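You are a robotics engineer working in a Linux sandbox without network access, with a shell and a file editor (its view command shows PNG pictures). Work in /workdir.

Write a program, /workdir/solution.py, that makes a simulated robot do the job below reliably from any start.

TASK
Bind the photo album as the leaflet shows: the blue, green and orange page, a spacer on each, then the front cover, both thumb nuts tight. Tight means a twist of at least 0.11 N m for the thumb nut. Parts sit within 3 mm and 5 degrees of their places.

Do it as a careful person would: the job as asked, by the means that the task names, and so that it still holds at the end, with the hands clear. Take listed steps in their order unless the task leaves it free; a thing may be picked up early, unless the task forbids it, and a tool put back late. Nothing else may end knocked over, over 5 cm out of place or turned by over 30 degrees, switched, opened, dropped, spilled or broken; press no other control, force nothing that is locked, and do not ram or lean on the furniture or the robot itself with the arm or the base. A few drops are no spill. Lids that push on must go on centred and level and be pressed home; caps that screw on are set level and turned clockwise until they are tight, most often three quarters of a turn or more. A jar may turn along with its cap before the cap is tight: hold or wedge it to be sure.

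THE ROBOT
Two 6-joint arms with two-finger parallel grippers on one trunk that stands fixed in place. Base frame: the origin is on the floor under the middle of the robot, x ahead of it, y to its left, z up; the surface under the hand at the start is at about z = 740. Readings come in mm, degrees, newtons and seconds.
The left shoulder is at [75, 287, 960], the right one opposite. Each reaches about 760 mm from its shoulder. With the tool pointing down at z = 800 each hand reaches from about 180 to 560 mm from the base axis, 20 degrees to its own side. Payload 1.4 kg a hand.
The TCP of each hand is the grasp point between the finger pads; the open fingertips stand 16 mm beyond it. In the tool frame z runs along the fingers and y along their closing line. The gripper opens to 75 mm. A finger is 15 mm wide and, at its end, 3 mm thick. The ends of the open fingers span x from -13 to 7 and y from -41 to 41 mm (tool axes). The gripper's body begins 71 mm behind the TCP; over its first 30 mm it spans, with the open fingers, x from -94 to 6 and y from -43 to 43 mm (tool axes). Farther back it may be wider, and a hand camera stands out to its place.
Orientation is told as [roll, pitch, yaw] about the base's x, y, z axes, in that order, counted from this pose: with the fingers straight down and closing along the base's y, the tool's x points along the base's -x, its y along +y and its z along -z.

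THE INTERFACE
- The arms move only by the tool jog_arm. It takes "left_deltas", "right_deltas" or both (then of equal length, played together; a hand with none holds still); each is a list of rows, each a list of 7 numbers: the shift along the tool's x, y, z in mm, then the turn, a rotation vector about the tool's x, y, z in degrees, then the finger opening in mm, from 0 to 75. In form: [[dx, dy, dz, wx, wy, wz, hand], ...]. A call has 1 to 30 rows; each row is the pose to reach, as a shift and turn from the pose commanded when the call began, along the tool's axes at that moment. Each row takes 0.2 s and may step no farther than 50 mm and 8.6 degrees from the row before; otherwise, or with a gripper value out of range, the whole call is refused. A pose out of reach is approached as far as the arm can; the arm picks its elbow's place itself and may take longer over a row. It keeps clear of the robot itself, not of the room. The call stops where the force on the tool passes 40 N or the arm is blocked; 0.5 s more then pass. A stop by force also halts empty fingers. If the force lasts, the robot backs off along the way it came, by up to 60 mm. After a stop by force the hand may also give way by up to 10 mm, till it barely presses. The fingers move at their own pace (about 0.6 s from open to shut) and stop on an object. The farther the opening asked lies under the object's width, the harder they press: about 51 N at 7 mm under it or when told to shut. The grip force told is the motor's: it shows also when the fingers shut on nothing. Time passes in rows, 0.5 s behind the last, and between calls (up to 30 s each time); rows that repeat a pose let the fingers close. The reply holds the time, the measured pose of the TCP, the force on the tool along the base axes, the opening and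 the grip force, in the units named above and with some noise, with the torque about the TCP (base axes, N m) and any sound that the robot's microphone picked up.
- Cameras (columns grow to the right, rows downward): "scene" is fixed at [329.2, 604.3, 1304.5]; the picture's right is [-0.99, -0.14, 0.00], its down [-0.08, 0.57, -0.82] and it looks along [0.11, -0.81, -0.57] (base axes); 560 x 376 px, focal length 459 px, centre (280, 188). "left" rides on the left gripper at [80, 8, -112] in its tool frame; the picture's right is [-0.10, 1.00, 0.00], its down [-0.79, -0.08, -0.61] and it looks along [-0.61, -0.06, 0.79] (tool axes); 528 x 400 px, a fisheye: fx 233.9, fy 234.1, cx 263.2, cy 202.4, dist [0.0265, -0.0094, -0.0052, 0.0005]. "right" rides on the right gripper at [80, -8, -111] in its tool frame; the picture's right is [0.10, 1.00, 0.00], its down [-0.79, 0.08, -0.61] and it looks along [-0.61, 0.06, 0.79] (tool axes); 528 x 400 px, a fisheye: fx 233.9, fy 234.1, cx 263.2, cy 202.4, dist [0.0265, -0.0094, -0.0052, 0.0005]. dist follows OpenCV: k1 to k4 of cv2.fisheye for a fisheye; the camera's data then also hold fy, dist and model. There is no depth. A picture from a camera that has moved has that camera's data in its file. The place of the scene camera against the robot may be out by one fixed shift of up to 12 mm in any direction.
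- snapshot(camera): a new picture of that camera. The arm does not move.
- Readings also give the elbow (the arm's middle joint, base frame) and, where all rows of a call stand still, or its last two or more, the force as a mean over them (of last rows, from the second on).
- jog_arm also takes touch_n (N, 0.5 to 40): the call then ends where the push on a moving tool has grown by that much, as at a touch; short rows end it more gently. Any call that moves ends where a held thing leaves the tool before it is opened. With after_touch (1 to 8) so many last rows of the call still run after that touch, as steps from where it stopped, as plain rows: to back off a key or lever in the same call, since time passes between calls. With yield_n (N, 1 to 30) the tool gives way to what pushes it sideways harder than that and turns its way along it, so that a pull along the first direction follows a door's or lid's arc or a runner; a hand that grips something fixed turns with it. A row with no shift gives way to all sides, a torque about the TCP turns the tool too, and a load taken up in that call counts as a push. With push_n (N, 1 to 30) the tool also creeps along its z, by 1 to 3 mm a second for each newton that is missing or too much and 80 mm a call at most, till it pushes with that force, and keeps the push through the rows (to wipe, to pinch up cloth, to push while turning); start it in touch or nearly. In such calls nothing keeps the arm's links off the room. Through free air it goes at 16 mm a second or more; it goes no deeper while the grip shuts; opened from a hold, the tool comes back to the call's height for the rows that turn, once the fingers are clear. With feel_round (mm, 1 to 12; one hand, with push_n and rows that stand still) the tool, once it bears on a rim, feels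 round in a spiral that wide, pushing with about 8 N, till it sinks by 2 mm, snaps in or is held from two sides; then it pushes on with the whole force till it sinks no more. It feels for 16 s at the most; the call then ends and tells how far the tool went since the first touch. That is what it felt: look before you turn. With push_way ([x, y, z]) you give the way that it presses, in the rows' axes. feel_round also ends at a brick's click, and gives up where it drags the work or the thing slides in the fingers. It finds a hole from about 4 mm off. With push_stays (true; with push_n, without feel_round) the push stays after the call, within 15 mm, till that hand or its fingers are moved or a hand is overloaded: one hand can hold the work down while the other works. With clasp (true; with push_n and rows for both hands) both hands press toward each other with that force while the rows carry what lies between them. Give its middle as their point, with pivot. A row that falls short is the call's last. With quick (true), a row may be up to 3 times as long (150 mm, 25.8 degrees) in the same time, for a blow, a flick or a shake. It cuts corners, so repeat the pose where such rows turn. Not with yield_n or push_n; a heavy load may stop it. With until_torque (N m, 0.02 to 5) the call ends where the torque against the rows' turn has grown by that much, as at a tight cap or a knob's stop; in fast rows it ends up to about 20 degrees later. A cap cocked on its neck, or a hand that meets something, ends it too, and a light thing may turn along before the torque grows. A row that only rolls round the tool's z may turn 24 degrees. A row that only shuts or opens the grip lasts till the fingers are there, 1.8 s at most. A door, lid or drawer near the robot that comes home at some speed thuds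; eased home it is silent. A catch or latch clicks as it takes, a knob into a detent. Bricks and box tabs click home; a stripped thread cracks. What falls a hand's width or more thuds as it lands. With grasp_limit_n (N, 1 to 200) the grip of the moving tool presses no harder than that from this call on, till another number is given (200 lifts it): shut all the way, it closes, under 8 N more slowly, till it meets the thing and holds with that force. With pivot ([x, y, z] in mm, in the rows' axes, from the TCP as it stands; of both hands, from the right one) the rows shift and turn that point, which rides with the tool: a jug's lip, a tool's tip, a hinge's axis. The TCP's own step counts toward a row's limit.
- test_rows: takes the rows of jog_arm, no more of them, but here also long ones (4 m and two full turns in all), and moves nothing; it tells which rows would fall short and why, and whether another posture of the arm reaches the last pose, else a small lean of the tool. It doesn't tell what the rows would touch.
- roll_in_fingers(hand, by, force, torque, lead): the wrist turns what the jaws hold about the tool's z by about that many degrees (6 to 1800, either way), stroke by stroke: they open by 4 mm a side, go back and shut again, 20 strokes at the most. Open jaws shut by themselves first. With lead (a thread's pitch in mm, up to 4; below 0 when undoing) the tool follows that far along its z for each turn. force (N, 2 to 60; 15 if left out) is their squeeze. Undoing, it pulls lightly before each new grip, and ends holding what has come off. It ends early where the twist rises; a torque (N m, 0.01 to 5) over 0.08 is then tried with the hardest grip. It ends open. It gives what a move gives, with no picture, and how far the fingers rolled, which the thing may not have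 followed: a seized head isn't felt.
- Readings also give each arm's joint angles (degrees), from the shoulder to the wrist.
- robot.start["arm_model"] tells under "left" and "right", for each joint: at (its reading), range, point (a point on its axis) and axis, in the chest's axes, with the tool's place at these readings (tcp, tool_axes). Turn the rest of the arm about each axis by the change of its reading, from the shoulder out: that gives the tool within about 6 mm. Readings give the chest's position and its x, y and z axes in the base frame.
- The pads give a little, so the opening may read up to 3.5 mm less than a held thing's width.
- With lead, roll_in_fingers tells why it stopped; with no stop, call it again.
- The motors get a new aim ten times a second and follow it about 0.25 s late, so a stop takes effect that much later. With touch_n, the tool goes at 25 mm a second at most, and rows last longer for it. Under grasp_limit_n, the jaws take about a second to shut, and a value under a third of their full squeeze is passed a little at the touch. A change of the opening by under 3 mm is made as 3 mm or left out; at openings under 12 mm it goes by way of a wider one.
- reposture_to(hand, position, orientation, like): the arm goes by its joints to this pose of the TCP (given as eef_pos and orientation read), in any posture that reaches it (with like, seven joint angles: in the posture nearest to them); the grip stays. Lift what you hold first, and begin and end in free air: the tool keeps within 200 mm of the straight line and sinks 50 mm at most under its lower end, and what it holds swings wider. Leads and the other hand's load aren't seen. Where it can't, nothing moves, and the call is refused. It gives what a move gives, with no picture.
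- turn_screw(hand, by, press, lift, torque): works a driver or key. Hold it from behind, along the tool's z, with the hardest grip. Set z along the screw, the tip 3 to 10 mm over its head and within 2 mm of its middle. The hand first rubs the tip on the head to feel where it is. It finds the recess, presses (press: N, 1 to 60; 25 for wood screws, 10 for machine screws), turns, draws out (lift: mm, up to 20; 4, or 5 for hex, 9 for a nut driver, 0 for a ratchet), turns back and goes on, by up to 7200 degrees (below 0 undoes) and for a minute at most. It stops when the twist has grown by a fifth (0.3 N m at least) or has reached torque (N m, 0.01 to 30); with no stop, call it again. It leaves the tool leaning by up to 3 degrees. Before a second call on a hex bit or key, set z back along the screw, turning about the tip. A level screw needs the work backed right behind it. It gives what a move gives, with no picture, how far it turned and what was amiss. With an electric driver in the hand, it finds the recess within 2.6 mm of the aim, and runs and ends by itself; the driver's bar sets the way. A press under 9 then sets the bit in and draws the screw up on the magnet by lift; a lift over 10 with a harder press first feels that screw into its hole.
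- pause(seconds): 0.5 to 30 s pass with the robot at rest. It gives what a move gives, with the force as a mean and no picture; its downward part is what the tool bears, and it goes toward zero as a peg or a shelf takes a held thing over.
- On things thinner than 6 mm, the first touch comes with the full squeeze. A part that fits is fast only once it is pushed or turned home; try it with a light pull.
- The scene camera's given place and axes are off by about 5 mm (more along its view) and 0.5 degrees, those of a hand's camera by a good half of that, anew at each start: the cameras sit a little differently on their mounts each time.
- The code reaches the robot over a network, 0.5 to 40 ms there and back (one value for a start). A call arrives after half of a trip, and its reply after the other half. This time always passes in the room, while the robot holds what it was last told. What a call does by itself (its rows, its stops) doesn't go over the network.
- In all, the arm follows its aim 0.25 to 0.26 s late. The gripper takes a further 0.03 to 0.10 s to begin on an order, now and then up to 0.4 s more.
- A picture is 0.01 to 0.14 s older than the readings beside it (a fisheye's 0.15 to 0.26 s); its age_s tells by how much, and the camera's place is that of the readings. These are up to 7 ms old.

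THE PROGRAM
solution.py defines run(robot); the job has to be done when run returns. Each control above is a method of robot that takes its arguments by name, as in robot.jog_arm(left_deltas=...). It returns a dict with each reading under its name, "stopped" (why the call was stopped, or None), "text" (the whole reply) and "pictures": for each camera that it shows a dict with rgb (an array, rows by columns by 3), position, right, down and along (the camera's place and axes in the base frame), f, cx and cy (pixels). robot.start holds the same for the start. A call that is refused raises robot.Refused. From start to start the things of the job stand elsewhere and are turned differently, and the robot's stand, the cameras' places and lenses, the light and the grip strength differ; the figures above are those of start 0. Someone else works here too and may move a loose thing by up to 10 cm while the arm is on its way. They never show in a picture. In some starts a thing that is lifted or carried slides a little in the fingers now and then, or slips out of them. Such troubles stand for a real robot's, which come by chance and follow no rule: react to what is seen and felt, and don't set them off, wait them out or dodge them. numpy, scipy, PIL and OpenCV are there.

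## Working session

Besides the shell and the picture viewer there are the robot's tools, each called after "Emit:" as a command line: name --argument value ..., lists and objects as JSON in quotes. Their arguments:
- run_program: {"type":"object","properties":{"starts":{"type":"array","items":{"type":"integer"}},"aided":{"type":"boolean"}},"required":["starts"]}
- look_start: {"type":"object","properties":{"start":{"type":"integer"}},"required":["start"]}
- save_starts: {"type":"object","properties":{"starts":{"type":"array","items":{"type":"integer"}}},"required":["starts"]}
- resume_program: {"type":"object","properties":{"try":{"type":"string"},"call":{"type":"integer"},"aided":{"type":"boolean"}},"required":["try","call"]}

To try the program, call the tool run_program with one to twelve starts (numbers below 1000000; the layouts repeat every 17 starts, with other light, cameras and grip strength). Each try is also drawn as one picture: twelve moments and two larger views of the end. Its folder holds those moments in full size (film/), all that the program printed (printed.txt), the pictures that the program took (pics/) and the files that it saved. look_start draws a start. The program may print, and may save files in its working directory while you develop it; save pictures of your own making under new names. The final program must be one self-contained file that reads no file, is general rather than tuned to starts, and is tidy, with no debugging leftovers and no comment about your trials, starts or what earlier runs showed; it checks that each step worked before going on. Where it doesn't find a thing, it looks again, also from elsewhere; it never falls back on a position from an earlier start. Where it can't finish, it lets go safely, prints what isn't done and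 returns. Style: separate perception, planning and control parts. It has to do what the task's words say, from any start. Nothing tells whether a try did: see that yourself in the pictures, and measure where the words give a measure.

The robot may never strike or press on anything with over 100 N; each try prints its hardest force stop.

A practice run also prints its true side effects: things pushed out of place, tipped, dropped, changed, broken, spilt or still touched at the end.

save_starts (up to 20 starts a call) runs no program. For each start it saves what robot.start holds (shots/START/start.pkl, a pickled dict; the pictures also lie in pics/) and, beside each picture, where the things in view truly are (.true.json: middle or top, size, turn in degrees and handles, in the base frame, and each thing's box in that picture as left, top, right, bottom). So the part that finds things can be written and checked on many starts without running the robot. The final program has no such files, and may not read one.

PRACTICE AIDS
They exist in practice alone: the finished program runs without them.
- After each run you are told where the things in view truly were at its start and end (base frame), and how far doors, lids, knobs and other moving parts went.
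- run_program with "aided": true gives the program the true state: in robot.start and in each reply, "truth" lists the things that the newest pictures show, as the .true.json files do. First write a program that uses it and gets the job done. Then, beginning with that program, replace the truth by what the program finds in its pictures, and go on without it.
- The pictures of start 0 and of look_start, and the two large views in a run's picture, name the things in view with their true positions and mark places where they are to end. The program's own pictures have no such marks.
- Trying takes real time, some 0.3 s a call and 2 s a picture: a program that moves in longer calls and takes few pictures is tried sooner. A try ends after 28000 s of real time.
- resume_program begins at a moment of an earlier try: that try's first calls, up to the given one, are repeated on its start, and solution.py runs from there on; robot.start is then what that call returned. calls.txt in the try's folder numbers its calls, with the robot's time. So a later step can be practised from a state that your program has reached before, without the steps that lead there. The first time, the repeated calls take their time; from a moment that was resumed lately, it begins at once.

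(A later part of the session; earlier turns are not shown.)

```bash
cd /workdir/dev; cat p1_geom.py p2_model.py
```

```text
"""Binds the photo album: three pages with a spacer on each, the front cover, and two thumb nuts.

Perception draws a model of the kit and fits it to the edges in the hand cameras' pictures. That tells where
the parts are, how a part sits in the fingers, and where the hand truly is. Planning picks the arm and the grasp
for each part. Control takes the parts in their order, threads them on the posts by sight, and turns the nuts
tight. Each step is checked, and tried anew if it has not worked."""
from collections import namedtuple
from copy import copy
from functools import cache
from itertools import product

import cv2
import numpy as np
from scipy.optimize import linprog
from scipy.spatial.transform import Rotation


class Trouble(Exception):
    """A step did not work out."""


# ======================================================================
# Geometry helpers (poses are 4 x 4 matrices, mm and degrees)
# ======================================================================

def pose_of(rotation=np.eye(3), position=(0.0, 0.0, 0.0)):
    pose = np.eye(4)
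    pose[:3, :3], pose[:3, 3] = rotation, position
    return pose


def turn(rotvec):
    return cv2.Rodrigues(np.radians(np.array(rotvec, float)))[0]


def rotvec_of(rotation):
    return Rotation.from_matrix(rotation[:3, :3]).as_rotvec(degrees=True)


def flat_pose(x, y, z, yaw=0.0):
    return pose_of(turn([0, 0, yaw]), (x, y, z))


def inverse(pose):
    return pose_of(pose[:3, :3].T, -pose[:3, :3].T @ pose[:3, 3])


def apply(pose, points):
    return np.asarray(points, float) @ pose[:3, :3].T + pose[:3, 3]


def nudged(pose, step):
    """The pose shifted by step[:3] and turned about its own origin by step[3:] (outer axes)."""
    return pose_of(turn(step[3:]) @ pose[:3, :3], pose[:3, 3] + step[:3])


def difference(pose, origin):
    """The step for which nudged(origin, step) is pose."""
    return np.r_[pose[:3, 3] - origin[:3, 3], rotvec_of(pose[:3, :3] @ origin[:3, :3].T)]


def shifted(pose, x=0.0, y=0.0, z=0.0):
    return pose_of(pose[:3, :3], pose[:3, 3] + (x, y, z))


def yaw_of(pose):
    return np.degrees(np.arctan2(pose[1, 0], pose[0, 0]))


def tilt_of(pose):
    return np.degrees(np.arccos(min(1.0, abs(pose[2, 2]))))


def slant_of(pose):
    """How far a part is turned from upright, up to 180 degrees."""
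    return np.degrees(np.arccos(np.clip(pose[2, 2], -1, 1)))


def wrap(angle, period=360.0):
    return (angle + period / 2) % period - period / 2


TOOL_DOWN = np.diag([-1.0, 1.0, -1.0])


def tool_rotation(roll, pitch, yaw):
    return Rotation.from_euler('xyz', [roll, pitch, yaw], degrees=True).as_matrix() @ TOOL_DOWN


def heading_of(tool):
    return yaw_of(tool @ pose_of(TOOL_DOWN))


# ======================================================================
# The kit: shapes and colours. A part's frame lies in the middle of its
# underside, x away from the robot and y towards the bound edge.
# ======================================================================

TABLE_Z, MAT_Z = 740.0, 749.0
POST_X = 33.0
POST_TOP = 52.0
THREAD_START = 4.0  # above the front cover; a nut slides down that far
NUT_RUN = 2060.0  # degrees in which it goes on from there to the cover
NUT_MIDDLE = (0, 0, 7.5)
NUT_BALANCE = (69, 117)  # slants at which it falls from upright to its side, and on to upside down
THICKNESS = {'back': 4, 'blue': 3, 'green': 3, 'orange': 3, 'front': 4, 'spacer': 9, 'nut': 12}
SIZE = {'back': (110, 150), 'blue': (106, 146), 'green': (106, 146), 'orange': (106, 146), 'front': (110, 150),
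        'spacer': (106, 18), 'nut': (20, 20)}
BOARD_SIZE = (290, 620)
RACKS, RACK_HEIGHT = ((78, 10), (78, 215), (-72, 215), (78, -180)), 7.0

MAT, GRID, RIM, TABLE = (112, 118, 132), (134, 140, 152), (220, 195, 150), (85, 83, 83)
MAROON, CREAM, WOOD = (115, 35, 45), (245, 242, 228), (195, 155, 105)
BLOCK, BRASS, DULL_BRASS, GOLD = (120, 82, 60), (175, 125, 30), (110, 75, 15), (220, 185, 100)
KNOB, WHITE, DARK = (220, 210, 198), (235, 232, 228), (22, 18, 18)
BLUE, GREEN, ORANGE = (58, 112, 178), (78, 145, 70), (205, 120, 48)


def rectangle(x, y, size_x, size_y):
    return np.array([(-1, -1), (1, -1), (1, 1), (-1, 1)]) * (size_x / 2, size_y / 2) + (x, y)


def circle(x, y, radius, corners=24, phase=0.0):
    angle = np.radians(phase) + np.arange(corners) * 2 * np.pi / corners
    return np.c_[x + radius * np.cos(angle), y + radius * np.sin(angle)]


def rounded_square(x, y, side, radius):
    arc = circle(0, 0, radius)
    signs = [(1, 1), (-1, 1), (-1, -1), (1, -1)]
    return np.vstack([np.roll(arc, -6 * k, 0)[:7] + np.multiply(s, side / 2 - radius) + (x, y)
                      for k, s in enumerate(signs)])


def heart(x, y, width):
    t = np.linspace(0, 2 * np.pi, 40, endpoint=False)
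    up = 13 * np.cos(t) - 5 * np.cos(2 * t) - 2 * np.cos(3 * t) - np.cos(4 * t)
    return np.c_[up, 16 * np.sin(t) ** 3] * width / 32 + (x, y)


def along_outline(outline, spacing, offset):
    """Points along a closed outline, about `spacing` apart, with their directions."""
    points, directions = [], []
    for a, b in zip(outline, np.roll(outline, -1, 0)):
        length = np.linalg.norm(b - a)
        count = max(1, round(length / spacing))
        points.append(a + np.outer((np.arange(count) + offset) / count, b - a))
        directions.append(np.tile((b - a) / length, (count, 1)))
    return np.vstack(points), np.vstack(directions)


class Shape:
    """A solid as a pile of flat painted faces, with sample points on the edges worth tracking.

    A sample is `fine` if a blurred picture does not show it, and `shiny` if its colours cannot be foretold.
    `wall` is the height of a plain side that drops from it, or (below zero) rises from it."""
    SAMPLE = np.dtype([('point', float, 3), ('tangent', float, 3), ('length', float), ('paint', int),
                       ('fine', bool), ('shiny', bool), ('wall', float)])

    def __init__(self):
        self.faces, self.paint_of, self.colours, self.heights = [], [], [], []
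        self.samples = np.zeros(0, self.SAMPLE)

    def paint(self, outline, levels, colour):
        corners = along_outline(outline, 8.0, 0.0)[0]
        self.faces += [np.c_[corners, np.full(len(corners), z)] for z in levels]
        self.paint_of += [len(self.colours)] * len(levels)
        self.colours.append(colour)
        self.heights.append(max(levels))

    def track(self, points, tangents, **marks):
        samples = np.zeros(len(points), self.SAMPLE)
        for field, value in dict(marks, point=points, tangent=tangents, paint=len(self.colours) - 1).items():
            samples[field] = value
        self.samples = np.r_[self.samples, samples]

    def track_outline(self, outline, z, spacing, **marks):
        points, tangents = along_outline(outline, spacing, 0.5)
        every = max(1, round(spacing / np.linalg.norm(np.diff(points, axis=0), axis=1).mean()))
        self.track(np.insert(points, 2, z, 1)[::every], np.insert(tangents, 2, 0, 1)[::every], length=spacing, **marks)

    def face(self, outline, z, colour, spacing=None, **marks):
        self.paint(outline, [z], colour)
        if spacing:
            self.track_outline(outline, z, spacing, **marks)

    def sides(self, outline, foot, top, colour):
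        self.paint(outline, np.linspace(foot, top - 0.01, int(np.ceil((top - foot) / 1.5)) + 1), colour)

    def prism(self, outline, foot, top, colour, spacing, side=None, **marks):
        self.sides(outline, foot, top, np.multiply(colour, 0.8) if side is None else side)
        if spacing and side is None:
            self.track_outline(outline, foot, spacing, wall=foot - top, fine=True)
        self.face(outline, top, colour, spacing, wall=top - foot if side is None else 0, **marks)

    def rod(self, outline, foot, top, colour, spacing):
        """An upright piece of bright metal, known by its flanks."""
        self.sides(outline, foot, top, colour)
        points = [(x, y, z) for x, y in outline for z in np.arange(foot + spacing / 2, top, spacing)]
        self.track(points, (0, 0, 1), length=spacing, fine=True, shiny=True)

    def drum(self, radius, foot, top):
        """A round piece of brass that may be seen from any side."""
        outline = circle(0, 0, radius)
        self.face(outline, foot, BRASS, spacing=2.5, shiny=True)
        self.face(outline, top, BRASS, spacing=2.5, shiny=True)
        self.paint(outline, [(foot + top) / 2], DULL_BRASS)
        for a, b in zip(outline, np.roll(outline, -1, 0)):
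            self.faces.append(np.array([(*a, (foot + top) / 2), (*a, top), (*b, top), (*b, foot), (*a, foot)]))
            self.paint_of.append(self.paint_of[-1])
        for z in (foot, top):
            self.track_outline(outline, z, 2.5, shiny=True)
        self.track([(x, y, z) for x, y in outline for z in np.arange(foot + 1.5, top, 3)], (0, 0, 1),
                   length=1.5, shiny=True)


def board_shape():
    shape = Shape()
    shape.sides(rectangle(0, 0, *BOARD_SIZE), -9, -1, np.multiply(RIM, 0.8))
    shape.face(rectangle(0, 0, *BOARD_SIZE), -1, RIM, spacing=6, wall=8)
    shape.face(rectangle(0, 0, 278, 608), 0, MAT, spacing=6)
    for k in range(-5, 6):
        shape.face(rectangle(25.4 * k, 0, 0.6, 606), 0.01, GRID, spacing=16, fine=True)
    for k in range(-11, 12):
        shape.face(rectangle(0, 25.4 * k, 276, 0.6), 0.01, GRID, spacing=16, fine=True)
    for sx in (-1, 1):
        for sy in (-1, 1):
            corner = np.array([(37.5, 75.5), (55.5, 75.5), (55.5, 57.5), (63.5, 57.5), (63.5, 83.5), (37.5, 83.5)])
            shape.prism(corner * (sx, sy) + (-70, 10), 0, 3, BLOCK, spacing=4, fine=True)
    for x, y in RACKS:
        for offset in (40, -45):
            shape.prism(rectangle(x, y + offset, 70, 8), 0, RACK_HEIGHT, BLOCK, spacing=4, fine=True)
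    return shape


def back_shape():
    shape = Shape()
    shape.prism(rectangle(0, 0, 110, 150), 0, 4, MAROON, spacing=None)
    shape.face(rectangle(0, -11, 100.6, 118.8), 4.02, CREAM, spacing=4)
    for x in (-POST_X, POST_X):
        shape.rod(circle(x, 64, 2.4, 12), 4, 43, DULL_BRASS, spacing=4)
        gleam = circle(x - 0.3, 63.3, 2.0, 12)  # what shows of a tip is its lit side
        shape.rod(gleam, 43, POST_TOP - 0.5, GOLD, spacing=2)
        shape.track_outline(gleam, POST_TOP - 0.5, 1.0, fine=True, shiny=True)
    return shape


def page_shape(colour, photos, knob):
    shape = Shape()
    shape.prism(rectangle(0, 0, 106, 146), 0, 3, colour, spacing=4)
    for x in (-POST_X, POST_X):
        shape.face(circle(x, 64, 3.0), 3.02, DARK, spacing=1.5, fine=True)
    for y in np.linspace(38.1, -61.6, 14):
        shape.face(circle(-42.55, y + 0.08, 1.4, 12), 3.02, WHITE, spacing=2.2, fine=True)
    for x in (-10.6, -19.2, -27.8):
        shape.face(rectangle(x, -42.4, 1.0, 38.5), 3.02, WHITE, spacing=8, fine=True)
    for x, y, size_x, size_y, tint in ((26.5, 24, 34.2, 40.1, photos[0]), (26, -34.2, 44.2, 62.3, photos[1])):
        shape.face(rectangle(x, y, size_x, size_y), 3.02, WHITE, spacing=6, fine=True)
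        shape.face(rectangle(x, y, size_x - 2, size_y - 2), 3.04, tint)
    shape.prism(knob, 3, 12, KNOB, side=(140, 105, 70), spacing=3)
    return shape


def front_shape():
    shape = Shape()
    shape.prism(rectangle(0, 0, 110, 150), 0, 4, MAROON, spacing=4)
    for x in (-POST_X, POST_X):
        shape.face(circle(x, 64, 3.0), 4.02, DARK, spacing=1.5, fine=True)
    shape.face(rectangle(-0.05, -13.65, 93.5, 108.8), 4.2, GOLD, spacing=4, fine=True)
    shape.face(rectangle(-0.05, -13.65, 91.5, 106.8), 4.22, MAROON)
    shape.prism(heart(8.5, -8, 38), 4, 15, (225, 190, 145), side=(130, 90, 50), spacing=3)
    return shape


def spacer_shape():
    shape = Shape()
    shape.prism(rectangle(0, 0, 106, 18), 0, 9, WOOD, spacing=3)
    for x in (-POST_X, POST_X):
        shape.face(circle(x, 0, 3.0), 9.02, DARK, spacing=1.5, fine=True)
    return shape


def nut_shape():
    shape = Shape()
    shape.sides(circle(0, 0, 6), 0, 3, DULL_BRASS)
    shape.sides(circle(0, 0, 10), 3, 12, DULL_BRASS)
    shape.track_outline(circle(0, 0, 10), 3, 2.5, shiny=True)
    shape.face(circle(0, 0, 10), 12, BRASS, spacing=2.5, shiny=True)
    shape.face(circle(0, 0, 2.5), 12.02, DARK, spacing=1.3, fine=True, shiny=True)
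    return shape


def tumbled_nut_shape():
    shape = Shape()
    shape.drum(6, 0, 2.9)
    shape.drum(10, 3, 12)
    for z in (-0.02, 12.02):
        shape.face(circle(0, 0, 2.5), z, DARK, spacing=1.3, fine=True, shiny=True)
    return shape


SHAPES = {
    'board': board_shape(), 'back': back_shape(), 'front': front_shape(),
    'blue': page_shape(BLUE, ((90, 120, 135), (160, 200, 215)), circle(-12, -4, 13)),
    'green': page_shape(GREEN, ((80, 95, 80), (100, 125, 125)), rounded_square(-12, -4, 24.5, 4)),
    'orange': page_shape(ORANGE, ((130, 170, 110), (95, 45, 55)), circle(-12, -4, 15, 6, 30)),
    'spacer': spacer_shape(), 'nut': nut_shape(), 'tumbled nut': tumbled_nut_shape(),
}

# Where the kit is laid out on the board, in the board's frame.
KIT = {
    'board': (0, 0, 0), 'back': (-70, 10, 0), 'blue': (78, 10, 7), 'green': (78, 215, 7), 'orange': (-72, 215, 7),
    'front': (78, -180, 7), 'spacer1': (-70, -125, 0), 'spacer2': (-70, -175, 0), 'spacer3': (-70, -225, 0),
    'nut1': (-105, -285, 0), 'nut2': (-45, -285, 0),
}

# Where each part belongs, in the back cover's frame and in the order of work.
ALBUM = {
    'blue': (0, 0, 4), 'spacer1': (0, 64, 7), 'green': (0, 0, 16), 'spacer2': (0, 64, 19), 'orange': (0, 0, 28),
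    'spacer3': (0, 64, 31), 'front': (0, 0, 40), 'nut1': (-POST_X, 64, 44), 'nut2': (POST_X, 64, 44),
}
POSTS = np.array([(-POST_X, 64, 0), (POST_X, 64, 0)])
HOLES = {'blue': POSTS, 'green': POSTS, 'orange': POSTS, 'front': POSTS,
         'spacer': POSTS - (0, 64, 0), 'nut': np.zeros((1, 3))}


def kind_of(name):
    return name.rstrip('123')


def tumbled(name, pose):
    """Whether a part is a nut on its side or upside down."""
    return kind_of(name) == 'nut' and slant_of(pose) > 45


def shape_of(name, pose):
    return SHAPES['tumbled nut' if tumbled(name, pose) else kind_of(name)]


def height_of_middle(nut):
    """How high a nut's middle is over the ground that it bears on, tipped as it is."""
    slant = np.radians(slant_of(nut))
    return max(radius * np.sin(slant) + (NUT_MIDDLE[2] - z) * np.cos(slant) for radius, z in ((6, 0), (10, 3), (10, 12)))


def spot_under(nut):
    """The level frame on which a nut bears, with x the way in which it is tipped."""
    way, (x, y, z) = nut[:, 2 if tilt_of(nut) > 8 else 0], apply(nut, NUT_MIDDLE)
    return flat_pose(x, y, z - height_of_middle(nut), np.degrees(np.arctan2(way[1], way[0])))


def set_on(spot, attitude):
    """The pose of a nut that bears on a spot, turned against it as `attitude` is."""
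    return spot @ shifted(attitude, *(0, 0, height_of_middle(attitude)) - apply(attitude, NUT_MIDDLE))


def tipped(slant, yaw=0.0):
    return flat_pose(0, 0, 0, yaw) @ pose_of(turn((0, slant, 0)))


def footprint(kind, margin=0.0):
    """Points that cover a part's underside and a margin round it."""
    x, y = (np.linspace(-half, half, int(half / 1.5) + 2) for half in np.divide(SIZE[kind], 2) + margin)
    return np.array([(a, b, 0) for a in x for b in y])


def hole_misses(kind, pose, target):
    """From where a part's holes would be at the target to where they are, whichever way round is nearer."""
    holes, wanted = apply(pose, HOLES[kind]), apply(target, HOLES[kind])
    ways = (holes - wanted, holes[::-1] - wanted) if kind == 'spacer' else (holes - wanted,)
    return min(ways, key=np.linalg.norm)
```

```bash
cd /workdir/dev; cat p3_vision.py
```

```text
# ======================================================================
# Perception: pictures, drawing the model, and fitting it to edges
# ======================================================================

class Picture:
    """A camera picture with its lens; `hidden` marks the pixels that tell nothing of the room."""

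    def __init__(self, data):
        self.rgb = np.asarray(data['rgb'], np.float32)
        self.focal = np.array([data['f'], data.get('fy', data['f'])])
        self.centre = np.array([data['cx'], data['cy']])
        self.fisheye = data.get('model') == 'fisheye'
        self.dist = np.array(data.get('dist', np.zeros(4)))
        axes = np.c_[data['right'], data['down'], data['along']]
        self.told_pose = pose_of(Rotation.from_matrix(axes).as_matrix(), data['position'])
        self.height, self.width = self.rgb.shape[:2]
        self.hidden = np.zeros((self.height, self.width), np.uint8)
        if self.fisheye:
            rows, columns = np.mgrid[:self.height, :self.width]
            self.hidden[np.hypot(columns - self.centre[0], rows - self.centre[1]) > 1.09 * self.focal[0]] = 1

    def project(self, points):
        """Pixels of points given in the camera's frame."""
        radius = np.hypot(points[..., 0], points[..., 1]) + 1e-9
        angle = np.arctan2(radius, points[..., 2])
        if self.fisheye:
            square = np.minimum(angle, 1.4) ** 2
            spread = angle * (1 + square * np.polyval(self.dist[::-1], square))
        else:
            spread = np.tan(np.minimum(angle, 1.4))
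        return points[..., :2] * (spread / radius)[..., None] * self.focal + self.centre

    def shows(self, pixels):
        column, row = np.round(pixels[..., 0]).astype(int), np.round(pixels[..., 1]).astype(int)
        inside = (column > 0) & (row > 0) & (column < self.width - 1) & (row < self.height - 1)
        return inside & (self.hidden[row.clip(0, self.height - 1), column.clip(0, self.width - 1)] == 0)


def sample(image, pixels):
    pixels = pixels.astype(np.float32)
    return cv2.remap(image, pixels[..., 0], pixels[..., 1], cv2.INTER_LINEAR, borderMode=cv2.BORDER_REPLICATE)


def distance_to(area):
    return cv2.distanceTransform(np.uint8(~area), cv2.DIST_L2, 3)


def without_glare(rgb, where):
    """Gives brass that mirrors a lamp, and so looks white, its colour back."""
    glare = where * np.clip((rgb.min(2) - 130) / 70, 0, 1)
    return np.float32(rgb * (1 - glare[..., None] * (0, 0.15, 0.6)))


def hues(rgb):
    """Red against blue and green against both, which a shadow does not change much."""
    red, green, blue = np.moveaxis(cv2.GaussianBlur(rgb, (0, 0), 0.8), 2, 0)
    return np.dstack([red - blue, 1.3 * green - 0.65 * (red + blue)]) / (red + green + blue + 30)[..., None]


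def brightness(rgb):
    return np.log(cv2.GaussianBlur(rgb.sum(2), (0, 0), 0.8) + 30)


def cosine(seen, drawn, noise):
    return np.mean(seen * drawn) / np.sqrt((np.mean(seen ** 2) + noise ** 2) * (np.mean(drawn ** 2) + noise ** 2))


def strangeness(picture, drawing):
    """Per pixel, how far (0 to 1) a picture is from a drawing, with much room for shadows and sheen."""
    seen, drawn = (np.dstack([hues(rgb), brightness(rgb)]) for rgb in (picture.rgb, drawing.rgb))
    seen -= np.median((seen - drawn)[(picture.hidden == 0) & drawing.area_of('board')], axis=0)
    distances = []
    for shift in product((-2, 0, 2), repeat=2):
        wanted = np.roll(drawn, shift, (0, 1))
        odd = seen - wanted
        in_hue = np.linalg.norm(odd[..., :2], axis=2) / (0.05 + 0.25 * np.linalg.norm(wanted[..., :2], axis=2))
        distances.append(np.hypot(in_hue, odd[..., 2] / np.where(odd[..., 2] > 0, 0.55, 1.1)))
    return 1 - np.exp(-0.5 * np.min(distances, axis=0) ** 2)


class Drawing:
    """What the camera should see of the parts at the given poses."""
    SCALE = 3

    def __init__(self, picture, camera, poses, ground=TABLE):
        self.paints, self.heights, colours, faces = {}, [TABLE_Z], [ground], []
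        for name, pose in poses.items():
            shape = shape_of(name, pose)
            self.paints[name] = range(len(colours), len(colours) + len(shape.colours))
            order = 0.01 * np.sign(pose[:3, 2] @ (camera - pose)[:3, 3]) if tumbled(name, pose) else 1
            pixels = picture.project(apply(inverse(camera) @ pose, np.vstack(shape.faces)))
            pixels = np.round(((pixels + 0.5) * self.SCALE - 0.5) * 16).astype(np.int32)
            outlines = np.split(pixels, np.cumsum([len(f) for f in shape.faces])[:-1])
            faces += [(pose[2, 3] + order * face[0, 2], len(colours) + paint, outline)
                      for face, paint, outline in zip(shape.faces, shape.paint_of, outlines)]
            colours += shape.colours
            self.heights += [pose[2, 3] + height for height in shape.heights]
        self.ids = np.zeros((picture.height * self.SCALE, picture.width * self.SCALE), np.uint16)
        for _, paint, outline in sorted(faces, key=lambda face: face[:2]):
            cv2.fillPoly(self.ids, [outline], paint, shift=4)
        self.rgb = cv2.resize(np.array(colours, np.uint8).take(self.ids, 0), (picture.width, picture.height),
                              interpolation=cv2.INTER_AREA).astype(np.float32)

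    def area_of(self, name):
        ids = self.ids[1::self.SCALE, 1::self.SCALE]
        return (ids >= self.paints[name].start) & (ids < self.paints[name].stop)

    def id_at(self, pixels):
        column, row = np.round((pixels + 0.5) * self.SCALE - 0.5).astype(int).T
        return self.ids[row.clip(0, self.ids.shape[0] - 1), column.clip(0, self.ids.shape[1] - 1)]

    def height_at(self, pixels):
        return np.take(self.heights, self.id_at(pixels))


class Edges:
    """The visible edge samples of the model, each with its likeness to the picture along its normal."""
    FAINTEST = 2.0

    def __init__(self, picture, camera, poses, tracked, reach, blur):
        self.drawing = drawing = Drawing(picture, camera, poses)
        self.rgb = picture.rgb
        for name in tracked:
            if kind_of(name) == 'nut':
                self.rgb = without_glare(self.rgb, distance_to(drawing.area_of(name)) < reach)
        step = 0.5 if blur < 0.5 else blur * 0.6
        half = 7 if blur < 0.5 else 5
        found = [self.visible(picture, camera, poses[name], name, drawing, half * step, blur) for name in tracked]
        self.names = list(tracked)
        self.owner = np.concatenate([np.full(len(f[0]), k) for k, f in enumerate(found)]).astype(int)
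        samples, self.pixels, self.normals, self.share = (np.concatenate(column) for column in zip(*found))
        self.points, self.shiny = samples['point'], samples['shiny']
        count = int(np.ceil(reach / step))
        self.shifts = np.arange(-count, count + 1) * step
        self.likeness = self.belief = np.zeros((len(self.owner), len(self.shifts)))
        self.contrast = np.zeros(len(self.owner))
        if len(self.owner):
            drawn = cv2.GaussianBlur(drawing.rgb, (0, 0), np.hypot(blur, 1.0))
            seen = cv2.GaussianBlur(self.rgb, (0, 0), blur) if blur >= 0.5 else self.rgb
            self.compare(picture, drawn, seen, step, half, count)

    @staticmethod
    def visible(picture, camera, pose, name, drawing, margin, blur):
        """A part's samples that are in plain view, with their pixels, their normals and the share that each
        counts for. A plain side blurs the edge above it, so a sharp look goes by the foot of that side."""
        samples, to_camera = shape_of(name, pose).samples, inverse(camera) @ pose
        pixels = picture.project(apply(to_camera, samples['point']))
        tangents = picture.project(apply(to_camera, samples['point'] + 0.1 * samples['tangent'])) - pixels
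        normals = tangents[:, ::-1] * (1, -1) / (np.linalg.norm(tangents, axis=1, keepdims=True) + 1e-9)
        paint = samples['paint'] + drawing.paints[name].start
        outward = np.subtract(*(drawing.id_at(pixels + way * normals) == paint for way in (-0.5, 0.5)), dtype=int)
        keep = (outward != 0) & picture.shows(pixels + margin * normals) & picture.shows(pixels - margin * normals)
        if blur > 1.2:
            keep &= ~samples['fine']
        elif blur < 0.9:
            feet = picture.project(apply(to_camera, samples['point'] - np.outer(samples['wall'], (0, 0, 1))))
            breadth = ((feet - pixels) * normals).sum(1) * outward
            keep &= np.where(samples['wall'] < 0, breadth < -2.0, breadth < 0.7)
        else:
            keep &= samples['wall'] >= 0
        share = np.minimum(1, np.linalg.norm(tangents, axis=1) / 0.1 * samples['length'] / 8)
        return samples[keep], pixels[keep], normals[keep], share[keep]

    def of(self, *names):
        return np.isin(self.owner, [k for k, name in enumerate(self.names) if name in names])

    def profiles(self, image, offsets):
        line = self.pixels[:, None] + offsets[None, :, None] * self.normals[:, None]
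        sideways = (self.normals[:, ::-1] * (1, -1))[:, None]
        return sum(sample(image, line + k * sideways) for k in (-0.8, 0, 0.8)) / 3

    def compare(self, picture, drawn, seen, step, half, count):
        """Likeness goes by the profile's form alone; belief by its colours, with much room for shadows."""
        window = np.cos(np.arange(-half, half + 1) / (half + 1) * np.pi / 2).astype(np.float32)
        window /= window.sum()
        expected = self.profiles(drawn, np.arange(-half, half + 1) * step).transpose(0, 2, 1)
        level = expected @ window
        root = np.sqrt(window)
        left, size, form = np.linalg.svd((expected - level[..., None]) * root, full_matrices=False)
        self.contrast = size[:, 0] / np.sqrt(3)
        strip = self.profiles(seen, np.arange(-half - count, half + count + 1) * step)
        strip = np.lib.stride_tricks.sliding_window_view(strip, 2 * half + 1, axis=1)
        mean = strip @ window
        variance = np.maximum((strip ** 2) @ window - mean ** 2, 0).mean(2)
        amount = np.einsum('nscw,nw->nsc', strip, form[:, 0] * root)
        floor = 2.0 + (np.where(self.shiny, 0.04, 0.15) * self.contrast)[:, None] ** 2
        self.likeness = np.sqrt((amount ** 2).mean(2) / (variance + floor))
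        self.likeness *= picture.shows(self.pixels[:, None] + self.shifts[None, :, None] * self.normals[:, None])
        self.likeness[self.contrast < self.FAINTEST] = 0
        wanted = (left[:, :, 0] * size[:, :1] / (level + 15))[:, None]
        odd = amount / (mean + 15) - wanted
        strength = np.abs(wanted).max(2)
        self.belief = np.exp(-0.5 * (odd.mean(2) / np.minimum(0.3, 0.015 + 2.0 * strength)) ** 2
                             - 0.5 * (odd.std(2) / (0.025 + 0.6 * wanted.std(2))) ** 2)
        self.belief[self.shiny] = np.minimum(1, amount[self.shiny].std(2) / (mean[self.shiny].mean(2) + 15) / 0.04)

    def peaks(self):
        """Per sample, the shifts at which the likeness peaks and their worth (zero elsewhere)."""
        before, here, after = self.likeness[:, :-2], self.likeness[:, 1:-1], self.likeness[:, 2:]
        is_peak = (here > before) & (here >= after) & (here > 0.55) & (before != 0) & (after != 0)
        is_peak &= self.belief[:, 1:-1] > 0.08
        bend = np.where(is_peak, before - 2 * here + after, -1)
        shift = self.shifts[1:-1] + 0.5 * (before - after) / bend * (self.shifts[1] - self.shifts[0])
        return np.where(is_peak, shift, 0), np.where(is_peak, here, 0) ** 4 * self.belief[:, 1:-1]


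class Fit:
    """Moves the camera and the parts until their drawn edges lie on those of the picture.

    `spread` gives, for 'camera' and for each part that may move, the six standard deviations
    (mm, degrees) of its starting pose. A `held` part rides along with the camera. The fit goes through
    `levels`, each of which is how far (pixels) edges are sought and how much the picture is blurred."""
    MEDIUM = ((10, 1.5), (5, 0.8), (2.5, 0), (2.5, 0))
    COARSE = ((26, 3.0), (12, 1.8), (6, 1.0), (3, 0), (2.5, 0))
    WIDE = ((40, 4.0),) + COARSE
    EDGE_NOISE = 1.0

    def __init__(self, picture, camera, poses, spread, levels, tracked=None, held=None):
        self.picture, self.spread, self.held = picture, spread, held
        self.poses = dict(poses, camera=camera)
        self.start = dict(self.poses)
        tracked = list(poses) if tracked is None else tracked
        for reach, blur in levels:
            parts = {name: self.poses[name] for name in poses}
            self.edges = Edges(picture, self.poses['camera'], parts, tracked, reach, blur)
            self.settle(reach, max(0.6, 0.7 * blur))
        self.camera = self.poses.pop('camera')

    def offsets(self, world):
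        pixels = self.picture.project(apply(inverse(self.poses['camera']), world))
        return ((pixels - self.edges.pixels) * self.edges.normals).sum(1)

    def linearise(self):
        """How far each edge sample has moved along its normal, and how that changes with each free pose."""
        world = np.zeros_like(self.edges.points)
        for name in self.edges.names:
            world[self.edges.of(name)] = apply(self.poses[name], self.edges.points[self.edges.of(name)])
        now = self.offsets(world)
        gradient = np.stack([(self.offsets(world + 0.01 * axis) - now) / 0.01 for axis in np.eye(3)], 1)
        blocks = []
        for name in self.spread:
            sense = -1.0 * ~self.edges.of(self.held) if name == 'camera' else self.edges.of(name)
            lever = np.radians(np.cross(world - self.poses[name][:3, 3], gradient))
            blocks.append(np.c_[gradient, lever] * sense[:, None])
        return now, np.hstack(blocks)

    def settle(self, reach, tolerance):
        shift, worth = self.edges.peaks()
        rows = np.arange(len(shift))
        prior = np.concatenate([np.maximum(spread, 1e-4) for spread in self.spread.values()]) ** -2.0
        for width in np.r_[np.geomspace(max(reach * 0.6, tolerance), tolerance, 6), tolerance]:
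            now, jacobian = self.linearise()
            weights = worth / (1 + ((shift - now[:, None]) / width) ** 2) ** 2
            best = weights.argmax(1)
            self.worth = worth[rows, best]
            self.miss = np.where(self.worth > 0, shift[rows, best] - now, 99.0)
            weight = weights[rows, best] * self.edges.share / max(self.EDGE_NOISE, width) ** 2
            away = np.concatenate([difference(self.poses[name], self.start[name]) for name in self.spread])
            information = jacobian.T @ (jacobian * weight[:, None]) + np.diag(prior)
            steps = np.linalg.solve(information, jacobian.T @ (weight * self.miss) - prior * away)
            before = self.poses['camera']
            for name, step in zip(self.spread, steps.reshape(-1, 6)):
                self.poses[name] = nudged(self.poses[name], step)
            if self.held:
                ride = self.poses['camera'] @ inverse(before)
                for poses in (self.poses, self.start):
                    poses[self.held] = ride @ poses[self.held]

    def support(self, *names):
        """How many clear edge samples of these parts are in view, and how well (0 to 1) the picture bears them out."""
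        own = self.edges.of(*names) & (self.edges.contrast >= 8.0)
        agreement = np.sqrt(self.worth[own]) * np.exp(-0.5 * (self.miss[own] / 0.9) ** 2)
        return int(own.sum()), agreement @ self.edges.share[own] / max(1, self.edges.share[own].sum())

    def resemblance(self, name, drawing=None):
        """How well (-1 to 1) the hues seen agree with those drawn on a part, and in their pattern round it."""
        area, shown = self.edges.drawing.area_of(name), self.picture.hidden == 0
        if not (area & shown).any():
            return 0.0, 0.0
        seen, drawn = hues(self.edges.rgb), hues((drawing or self.edges.drawing).rgb)
        around = shown & (distance_to(area) < 2 + 0.2 * np.sqrt(area.sum()))
        on_part = cosine(seen[area & shown].mean(0), drawn[area & shown].mean(0), 0.03)
        pattern = cosine(seen[around] - seen[around].mean(0), drawn[around] - drawn[around].mean(0), 0.01)
        return on_part, pattern


class Plan:
    """A view straight down on a level plane, for seeking parts whose place is not known."""

    def __init__(self, middle, half_size, step):
        self.step, self.z = step, middle[2]
        self.height, self.width = 2 * np.ceil(np.divide(half_size, step)).astype(int) + 1
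        self.corner = np.asarray(middle[:2]) + step * np.array([self.height // 2, self.width // 2])

    def project(self, points):
        return (self.corner - points[..., :2])[..., ::-1] / self.step

    def place(self, row, column):
        x, y = self.corner[0] - row * self.step, self.corner[1] - column * self.step
        return np.stack([x, y, np.full(np.shape(x), self.z)], -1)

    def pixels_in(self, picture, camera):
        return picture.project(apply(inverse(camera), self.place(*np.mgrid[:self.height, :self.width])))

    @staticmethod
    def features(rgb):
        level = brightness(rgb)
        return np.dstack([hues(rgb), 0.15 * (level - cv2.GaussianBlur(level, (0, 0), 4))])

    def candidates(self, picture, camera, template_poses, yaws, radius, ground):
        """The few best (score, x, y, yaw) for a group of parts that is given about the origin."""
        pixels = self.pixels_in(picture, camera)
        known = picture.shows(pixels).astype(np.float32)
        seen = self.features(sample(picture.rgb, pixels)) * known[..., None]
        patch = Plan((0, 0, self.z), radius, self.step)
        scores = []
        for yaw in yaws:
            drawing = Drawing(patch, np.eye(4), {name: flat_pose(0, 0, 0, yaw) @ pose
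                                                 for name, pose in template_poses.items()}, ground)
            mask = cv2.dilate(np.float32(sum(drawing.area_of(name) for name in template_poses)), np.ones((7, 7)))
            scores.append(correlation(seen, known, self.features(drawing.rgb), mask))
        scores, best = np.array(scores), []
        for _ in range(4):
            k, row, column = np.unravel_index(scores.argmax(), scores.shape)
            best.append((scores.max(), *self.place(row, column)[:2], yaws[k]))
            alike = np.abs(wrap(np.asarray(yaws) - yaws[k])) < 25
            scores[alike, max(0, row - 5):row + 6, max(0, column - 5):column + 6] = -1
        return best


def correlation(image, known, template, mask):
    """The normalised correlation of a masked template with the known pixels of an image, at each pixel."""
    def sums(values, kernel):
        return cv2.filter2D(values, -1, kernel, borderType=cv2.BORDER_CONSTANT)

    area = np.maximum(sums(known, mask), 1)
    overlap = image_spread = template_spread = 0
    for seen, wanted in zip(cv2.split(image), cv2.split(template)):
        seen_sum, wanted_sum = sums(seen, mask), sums(known, wanted * mask)
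        overlap = overlap + sums(seen, wanted * mask) - seen_sum * wanted_sum / area
        image_spread = image_spread + sums(seen ** 2, mask) - seen_sum ** 2 / area
        template_spread = template_spread + sums(known, wanted ** 2 * mask) - wanted_sum ** 2 / area
    template_spread = np.abs(template_spread) + 1e-4 * mask.sum()
    return overlap * np.sqrt(area / mask.sum() / template_spread / (np.abs(image_spread) + 0.2 * template_spread))


class Gripper:
    """The gripper as its own camera sees it: what it hides, and where the camera sits on it."""
    # Outline of one finger (tool frame, y counted from the pad): the pad's far edge, then the back.
    PAD_EDGE = np.array([(4.6, 0.15, 15.4), (-3.9, 0.15, 15.5), (-9.9, 0.3, 10.1), (-18.9, 0.6, 1.0),
                         (-34.0, 1.2, -19.0), (-44.3, 1.6, -32.0)])
    BACK_EDGE = np.array([(6.8, 2.6, 15.5), (6.9, 4.5, 5.0), (7.0, 7.5, -12.0), (7.05, 15.4, -31.0),
                          (7.1, 22.4, -48.0)])
    ROOT = np.array([(7.1, 26, -58), (7.1, 26, -66), (-60, 26, -75), (-90, 0, -75)])

    def __init__(self, mount):
        self.told_mount = self.mount = mount

    def mask(self, picture, opening, margin=3):
        to_camera = inverse(self.mount)
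        hidden = np.zeros_like(picture.hidden)
        finger = np.vstack([self.PAD_EDGE[::-1], self.BACK_EDGE, self.ROOT]) + (0, opening / 2, 0)
        body = np.array([(7, y, -59) for y in np.linspace(-64, 64, 9)] + [(7, 64, -200), (7, -64, -200)])
        for outline in (finger, finger * (1, -1, 1), body):
            cv2.fillPoly(hidden, [np.round(picture.project(apply(to_camera, outline))).astype(np.int32)], 1)
        picture.hidden |= cv2.dilate(hidden, cv2.getStructuringElement(cv2.MORPH_ELLIPSE, (2 * margin + 1,) * 2))

    def outline(self, opening):
        points, tangents = [], []
        for line, sense in ((self.PAD_EDGE, 1), (self.BACK_EDGE, -1)):
            for side in (1, -1):
                corners = (line + (0, opening / 2, 0)) * (1, side, 1)
                for a, b in zip(corners, corners[1:]):
                    count = int(np.linalg.norm(b - a) / 2.5)
                    points.append(a + np.outer((np.arange(count) + 0.5) / count, b - a))
                    tangents.append(np.tile((b - a) * sense * side, (count, 1)))
        return np.vstack(points), np.vstack(tangents)

    def calibrate(self, views):
        """Fits the camera's mount to the dark fingers in (picture, opening) views; gives the share that fits."""
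        prior = np.array([3, 3, 3, 0.25, 0.25, 0.25]) ** -2.0
        for reach in (12, 8, 5, 3, 2, 2):
            found = [self.rim(picture, opening, reach) for picture, opening in views]
            for _ in range(3):
                def misses(mount):
                    return np.concatenate([((picture.project(apply(inverse(mount), points)) - pixels) * normals).sum(1)
                                           for picture, points, pixels, normals, _ in found])
                miss = misses(self.mount)
                jacobian = np.stack([(misses(nudged(self.mount, 0.01 * e)) - miss) / 0.01 for e in np.eye(6)], 1)
                weight = np.concatenate([f[4] for f in found]) / (1 + (3 * miss / reach) ** 2) ** 2 * 2
                step = np.linalg.solve(jacobian.T @ (jacobian * weight[:, None]) + np.diag(prior),
                                       -jacobian.T @ (weight * miss) - prior * difference(self.mount, self.told_mount))
                self.mount = nudged(self.mount, step)
        return np.mean((np.abs(miss) < 0.7) & (weight > 0))

    def rim(self, picture, opening, reach):
        points, tangents = self.outline(opening)
        to_camera = inverse(self.mount)
        pixels = picture.project(apply(to_camera, points))
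        along = picture.project(apply(to_camera, points + 0.01 * tangents)) - pixels
        normals = along[:, ::-1] * (-1, 1) / np.linalg.norm(along, axis=1, keepdims=True)
        offsets = np.arange(-reach - 1, reach + 1.01, 0.25)
        profile = sample(cv2.GaussianBlur(picture.rgb.max(2), (0, 0), 0.7),
                         pixels[:, None] + offsets[None, :, None] * normals[:, None])
        rise = (profile[:, 8:] - profile[:, :-8]) * (profile[:, :-8] < 110)
        best = rise.argmax(1)
        height = rise[np.arange(len(best)), best]
        weight = ((height > 20) & (best > 0) & (best < rise.shape[1] - 1)) * np.minimum(1, height / 60) ** 2
        return picture, points, pixels + offsets[4:-4][best][:, None] * normals, normals, weight
```

```bash
cd /workdir/dev; cat p3_world.py
```

```text
# ======================================================================
# Perception: finding the things and keeping track of them
# ======================================================================

def spread_of(level, height=0.01, tilt=0.01, yaw=0.01):
    return np.array([level, level, height, tilt, tilt, yaw])


CAMERA_NEAR, CAMERA_FAR = spread_of(3, 3, 1, 1), spread_of(15, 15, 4, 4)
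LYING, LEANING, TUMBLED = spread_of(4, 0.5, 0.4, 4), spread_of(4, 3, 3, 4), spread_of(10, 12, 10, 8)
STACKED, THREADED = spread_of(0.8, 0.2, 0.2, 0.8), spread_of(0.7, 3, 1.5, 1)
GRIPPED, BETWEEN_BLOCKS = spread_of(1, 1, 2, 2), spread_of(0.8, yaw=0.6)

# For each kind, the least that a picture must offer: edge samples in view, their support for a part
# that is being followed, and their support and the likeness of the colours for a part that is sought.
Proof = namedtuple('Proof', 'count followed sought pattern')
PROOFS = {
    'back': Proof(30, 0.4, 0.55, 0.7), 'front': Proof(70, 0.38, 0.45, 0.75),
    'blue': Proof(70, 0.4, 0.48, 0.73), 'green': Proof(70, 0.4, 0.48, 0.73), 'orange': Proof(70, 0.4, 0.48, 0.73),
    'spacer': Proof(25, 0.35, 0.46, 0.68), 'nut': Proof(10, 0.25, 0.45, 0.55),
}


def spread_for(name, pose, spread):
    """A nut does not show its tilt; it shows its turn only on its side, and its height only on a post."""
    if kind_of(name) != 'nut':
        return spread
    if spread is THREADED:
        return spread_of(0.3, 3)
    return spread_of(spread[0], yaw=4 * spread[5]) if tilt_of(pose) > 45 else spread_of(spread[0])


def confirmed(fit, name, sought=False):
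    """Whether the picture bears out a part where the fit has put it."""
    proof = PROOFS[kind_of(name)]
    (count, support), (hue, pattern) = fit.support(name), fit.resemblance(name)
    if count < proof.count or (hue < 0.4 and name != 'back'):
        return False
    return support >= proof.sought and pattern >= proof.pattern if sought else support >= proof.followed


class Relief:
    """How high the known things stand, anywhere on the table."""

    def __init__(self, poses):
        self.board = poses['board']
        self.plan = Plan(self.board[:3, 3], (300, 460), 2.0)
        self.drawing = Drawing(self.plan, np.eye(4), poses)

    def under(self, points):
        return self.drawing.height_at(self.plan.project(points))

    def rest(self, kind, pose):
        """The pose in which a part would come to lie if it were lowered from about this pose."""
        if kind == 'nut':
            spot = spot_under(pose)
            level = self.under(apply(spot, footprint(kind, -6))).max()
            return set_on(shifted(spot, z=level - spot[2, 3]), tipped(90 * np.digitize(slant_of(pose), NUT_BALANCE)))
        flat, points = flat_pose(*pose[:2, 3], 0, yaw_of(pose)), footprint(kind, -1.5)
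        heights = self.under(apply(flat, points))
        solid = np.linalg.norm(points[:, None] - HOLES.get(kind, POSTS), axis=2).min(1) > 5
        slope_x, slope_y, z = linprog((0, 0, 1), -(points[solid] + (0, 0, 1)), -heights[solid],
                                      bounds=[(-1, 1), (-1, 1), (0, None)]).x
        return flat @ pose_of(turn(np.degrees(np.arctan([slope_y, -slope_x, 0]))), (0, 0, z))


def find_board(picture, camera, layout):
    """The pose of the board, on which things lie as in `layout`, if the camera is where it is thought to be."""
    plan = Plan((430, 0, MAT_Z + 4), (330, 620), 5)
    for _, x, y, yaw in plan.candidates(picture, camera, layout, np.arange(-32, 33, 4), (300, 360), TABLE):
        board = flat_pose(x, y, MAT_Z, yaw)
        poses = {name: board @ pose for name, pose in layout.items()}
        fit = Fit(picture, camera, poses, {'camera': CAMERA_FAR}, Fit.WIDE)
        count, support = fit.support(*layout)
        if count > 400 and support > 0.45:
            return camera @ inverse(fit.camera) @ board
    return None


class Search:
    """Seeks one part in a picture, in what the other things leave unexplained."""
    Match = namedtuple('Match', 'score pose')
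    ZONE = (-30, 0, 430, 770)  # middle and size, in the board's frame
    RANGE = 400.0
    LEAST_GAIN = 0.05  # by which a drawing with the part has to be more like the picture than one without it

    def __init__(self, picture, camera, others, name):
        self.picture, self.camera, self.others, self.name, self.kind = picture, camera, others, name, kind_of(name)
        self.relief, self.without_part = Relief(others), Drawing(picture, camera, others)
        zone = np.zeros_like(picture.hidden)
        border = np.insert(along_outline(rectangle(*self.ZONE), 20, 0)[0], 2, 0, 1)
        cv2.fillPoly(zone, [np.int32(picture.project(apply(inverse(camera) @ others['board'], border)))], 1)
        self.bare = copy(picture)
        if self.kind == 'nut':
            self.bare.rgb = without_glare(picture.rgb, distance_to(self.without_part.rgb.min(2) > 140) > 1)
        strange = strangeness(self.bare, self.without_part) * zone
        for twin in others:
            if kind_of(twin) == self.kind:
                strange[distance_to(self.without_part.area_of(twin)) < 2] = 0
        self.bare.rgb = np.float32(MAT + (self.bare.rgb - MAT) * strange[..., None] ** 2)

    def planes(self):
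        """(frame, half size) of the planes that the part may lie in: level, or aslant over the album."""
        middle, size = self.others['board'] @ flat_pose(*self.ZONE[:2], 0), np.divide(self.ZONE[2:], 2)
        yield shifted(middle, z=KIT[self.name][2]), size
        yield shifted(middle, z=38), size
        if self.kind != 'nut':
            for slant, pivot in (((22, 0, 0), (0, 64, 52)), ((-22, 0, 0), (0, 64, 52)),
                                 ((0, 20, 0), (0, 0, 45)), ((0, -20, 0), (0, 0, 45))):
                yield self.others.get('back', middle) @ pose_of(turn(slant), pivot), (190, 190)

    def guesses(self):
        """Poses at which what is strange in the picture looks much like the part."""
        step, period, radius = {'nut': (1.5, 10, 16), 'spacer': (2.0, 180, 62)}.get(self.kind, (3.0, 360, 100))
        part, yaws, found = {self.name: np.eye(4)}, np.arange(0, period, 10), []
        for frame, size in self.planes():
            plan = Plan((0, 0, THICKNESS[self.kind]), size, step)
            candidates = plan.candidates(self.bare, inverse(frame) @ self.camera, part, yaws, (radius, radius), MAT)
            found += [(score, frame @ flat_pose(x, y, 0, yaw)) for score, x, y, yaw in candidates]
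        return [pose for _, pose in sorted(found, key=lambda guess: -guess[0])[:10]]

    def lowered(self, pose):
        """The pose moved along the line of sight to where the part lies on what is under it."""
        top = (0, 0, THICKNESS[self.kind])
        sight = apply(pose, top) - self.camera[:3, 3]
        for _ in range(3):
            pose = shifted(pose, *sight * (self.relief.rest(self.kind, pose)[2, 3] - pose[2, 3]) / sight[2])
        return self.relief.rest(self.kind, pose)

    def fitted(self, guess, spread, sought=True):
        """The pose that fits best near a guess, and its score, which is zero unless the picture bears it out."""
        name = self.name
        fit = Fit(self.picture, self.camera, {**self.others, name: guess}, {name: spread_for(name, guess, spread)},
                  Fit.COARSE[1:], [name])
        pose, pattern = fit.poses[name], fit.resemblance(name)[1]
        gain = pattern - fit.resemblance(name, self.without_part)[1]
        note_candidate(name, fit, spread, fit.support(name)[1] + pattern, gain)  # dev
        near = np.linalg.norm((pose - self.camera)[:3, 3]) < self.RANGE
        underside = apply(pose, footprint(self.kind))
        sunk = np.mean(self.relief.under(underside) > underside[:, 2] + 8) > 0.25
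        valid = near and not sunk and confirmed(fit, name, sought) and (gain > self.LEAST_GAIN or not sought)
        return self.Match(valid * (fit.support(name)[1] + pattern), pose)

    def on_posts(self, goal, expected):
        """The part's pose if it is threaded on the posts at any height above `goal`, or None."""
        heights = np.arange(0, POST_TOP - ALBUM[self.name][2] + 2, 4.5)
        matches = [self.fitted(shifted(goal, z=z), THREADED, sought=not expected) for z in heights]
        return self.best(match for match in matches
                         if np.abs(hole_misses(self.kind, match.pose, goal)[:, :2]).max() < 2)

    def anywhere(self, last):
        """The part's pose, or None; one in which it lies on what is under it goes before others."""
        matches = []
        for guess in (last, *self.guesses()):
            rough = max((self.fitted(start, TUMBLED) for start in (self.lowered(guess), guess)),
                        key=lambda match: match.score)
            lying = self.lowered(rough.pose)
            score, pose = self.fitted(lying, LYING if tilt_of(lying) < 0.01 else LEANING)
            matches += [self.Match(score * 1.1, pose)] + [rough] * (self.kind != 'nut')
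        return self.best(matches)

    def ways_up(self, nut, sought, yaws):
        """Matches for a nut on about the same spot: upright, upside down, and on its side at these yaws."""
        attitudes = [tipped(0), tipped(180), *(tipped(90, yaw) for yaw in yaws)]
        matches = [self.fitted(set_on(spot_under(nut), attitude), LYING, sought) for attitude in attitudes]
        return [self.Match(score * (1.02 if slant_of(pose) > 135 else 1), pose) for score, pose in matches]

    def best(self, matches):
        score, pose = max(matches, key=lambda match: match.score, default=(0, None))
        return pose if score > 0 else None


class Scene:
    """Where the things are. The `unsure` ones have to be sought before a hand goes for them."""

    def __init__(self):
        self.poses = {name: flat_pose(*place) for name, place in KIT.items()}
        self.unsure, self.stacked = set(KIT) - {'board'}, []
        self.held = self.in_hand = self.as_gripped = None

    def layout(self):
        return {name: inverse(self.poses['board']) @ pose for name, pose in self.poses.items()}

    def place_board(self, pose):
        board = flat_pose(pose[0, 3], pose[1, 3], MAT_Z, yaw_of(pose))
        self.poses = {name: board @ on_board for name, on_board in self.layout().items()}

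    def without(self, name):
        return {other: pose for other, pose in self.poses.items() if other != name}

    def goal(self, name):
        back = self.poses['back']
        return flat_pose(back[0, 3], back[1, 3], MAT_Z, yaw_of(back)) @ flat_pose(*ALBUM[name])

    def on_posts(self, name):
        """Whether a part is threaded on. A nut goes on only a little way, and cannot stand on a tip by itself."""
        if name not in ALBUM:
            return False
        misses = hole_misses(kind_of(name), self.poses[name], self.goal(name))
        depth = POST_TOP - ALBUM[name][2] - misses[:, 2].max()
        least = 1.8 if kind_of(name) != 'nut' else 0.8 if name == self.held else -3.0
        return np.linalg.norm(misses[:, :2], axis=1).max() < 2.8 and depth > least

    def height(self, name):
        """How far a part's holes are above their places."""
        return hole_misses(kind_of(name), self.poses[name], self.goal(name))[:, 2].max()

    def in_place(self, name):
        return self.on_posts(name) and (kind_of(name) == 'nut' or -3.0 < self.height(name) < 1.8)

    def spread_at_rest(self, name):
        """How far a part that is not held may be from its noted pose."""
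        return THREADED if self.on_posts(name) else LYING if tilt_of(self.poses[name]) < 0.01 else LEANING

    def put(self, name, pose):
        """Notes a part's pose; one that lies nearly flat on what is under it is taken to do so exactly."""
        self.poses[name] = pose
        if name != self.held and not tumbled(name, pose):
            underside = apply(pose, footprint(kind_of(name), -3))
            level = Relief(self.without(name)).under(underside).max()
            if np.abs(underside[:, 2] - level).max() < 2.4:
                self.poses[name] = flat_pose(pose[0, 3], pose[1, 3], level, yaw_of(pose))

    def hold(self, name, arm, lower=0.0):
        """Notes a part as held where it is, or that much lower. The fingers centre a nut better than pictures tell."""
        pose = inverse(arm.pose) @ shifted(self.poses[name], z=-lower)
        self.held = name
        self.in_hand = self.as_gripped = shifted(pose, y=-pose[1, 3]) if kind_of(name) == 'nut' else pose
        self.follow(arm)

    def watched(self):
        """The held part, if it is large enough for each picture to tell how it sits in the fingers."""
        return [self.held] if self.held and kind_of(self.held) != 'nut' else []

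    def note_grip(self, arm):
        self.in_hand = inverse(arm.pose) @ self.poses[self.held]
        slip = difference(self.in_hand, self.as_gripped)
        if np.linalg.norm(slip[:3]) > 1.8 or np.linalg.norm(slip[3:]) > 2.5:
            say('SLID', slip)  # dev
            self.as_gripped = self.in_hand

    def slide_of_nut(self, picture, camera):
        """Roughly how far the held nut has slid down. Its rims look alike, so several depths are tried."""
        search, noted = Search(picture, camera, self.without(self.held), self.held), self.poses[self.held]
        pose = search.best(search.fitted(shifted(noted, z=-depth), THREADED, sought=False) for depth in (0, 4, 8))
        return 0.0 if pose is None else noted[2, 3] - pose[2, 3]

    def follow(self, arm):
        """Carries the held part along with the arm's readings."""
        if self.held:
            self.poses[self.held] = arm.pose @ self.in_hand

    def seek(self, picture, camera, name):
        """Looks for a part on the posts, then where it was last seen and everywhere else; tells if it is found."""
        search = Search(picture, camera, self.without(name), name)
        pose = search.on_posts(self.goal(name), self.on_posts(name)) if name in ALBUM else None
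        if pose is None:
            pose = search.anywhere(self.poses[name])
        if pose is not None:
            say('found', name, pose[:3, 3], yaw_of(pose), tilt_of(pose), 'moved', difference(pose, self.poses[name]))  # dev
            self.put(name, pose)
            self.unsure.remove(name)
        return pose is not None

    def compare(self, picture, arm, spreads, needed, sought):
        """Fits the arm's camera and the parts in `spreads` to a picture, more widely if the room or a `needed`
        part does not match at once. Gives the room's support, the fit, and the parts that it does not bear out."""
        room = [name for name in self.poses
                if name != self.held and (name in (*spreads, 'board', 'back') or name not in self.unsure)]
        poses = {name: self.poses[name] for name in room}
        if self.held:
            poses[self.held] = arm.pose @ self.as_gripped
        first, results = Fit.MEDIUM if arm.bias.knows(arm.joints) else Fit.COARSE, []
        for levels, camera_spread, slack in ((first, CAMERA_NEAR, 1), (Fit.WIDE, CAMERA_FAR, 4)):
            free = {'camera': camera_spread, **dict.fromkeys(self.stacked, STACKED)}
            for name, spread in spreads.items():
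                loose = name in needed and spread is not THREADED
                free[name] = spread_for(name, poses[name], spread) * (slack if loose else 1)
            fit = Fit(picture, arm.camera, poses, free, levels, held=self.held)
            count, support = fit.support(*room)
            unseen = {name for name in spreads if not confirmed(fit, name, sought)}
            report_look(self, arm, fit, spreads, needed, unseen, count, support)  # dev
            results.append((support if count > 150 else 0.0, fit, unseen))
            if results[-1][0] > 0.46 and not unseen.intersection(needed):
                break
        return max(results, key=lambda result: result[0] - 0.1 * len(result[2].intersection(needed)))

    def update(self, picture, arm, spreads, needed=(), sought=False):
        """Keeps what a picture bears out of the arm's pose, the held part and the parts in `spreads`;
        gives the names of the parts that it does not bear out."""
        self.poses.update({name: self.goal(name) for name in self.stacked})
        spreads = {**spreads, **dict.fromkeys(self.watched(), GRIPPED)}
        support, fit, unseen = self.compare(picture, arm, spreads, needed, sought)
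        if support < 0.38:
            board = find_board(picture, arm.camera, self.layout())
            if board is not None and np.linalg.norm((board - self.poses['board'])[:3, 3]) < 50:
                arm.bias.learn(arm.joints, self.poses['board'] @ inverse(board) @ arm.camera, arm.gripper.mount)
                support, fit, unseen = self.compare(picture, arm, spreads, needed, sought)
        if support < 0.38:
            self.unsure.add('board')
            raise Trouble('the board is not where it was')
        arm.bias.learn(arm.joints, fit.camera, arm.gripper.mount)
        for name in spreads.keys() - unseen:
            self.put(name, fit.poses[name])
        if self.watched() and self.held not in unseen:
            self.note_grip(arm)
        self.follow(arm)
        return unseen
```

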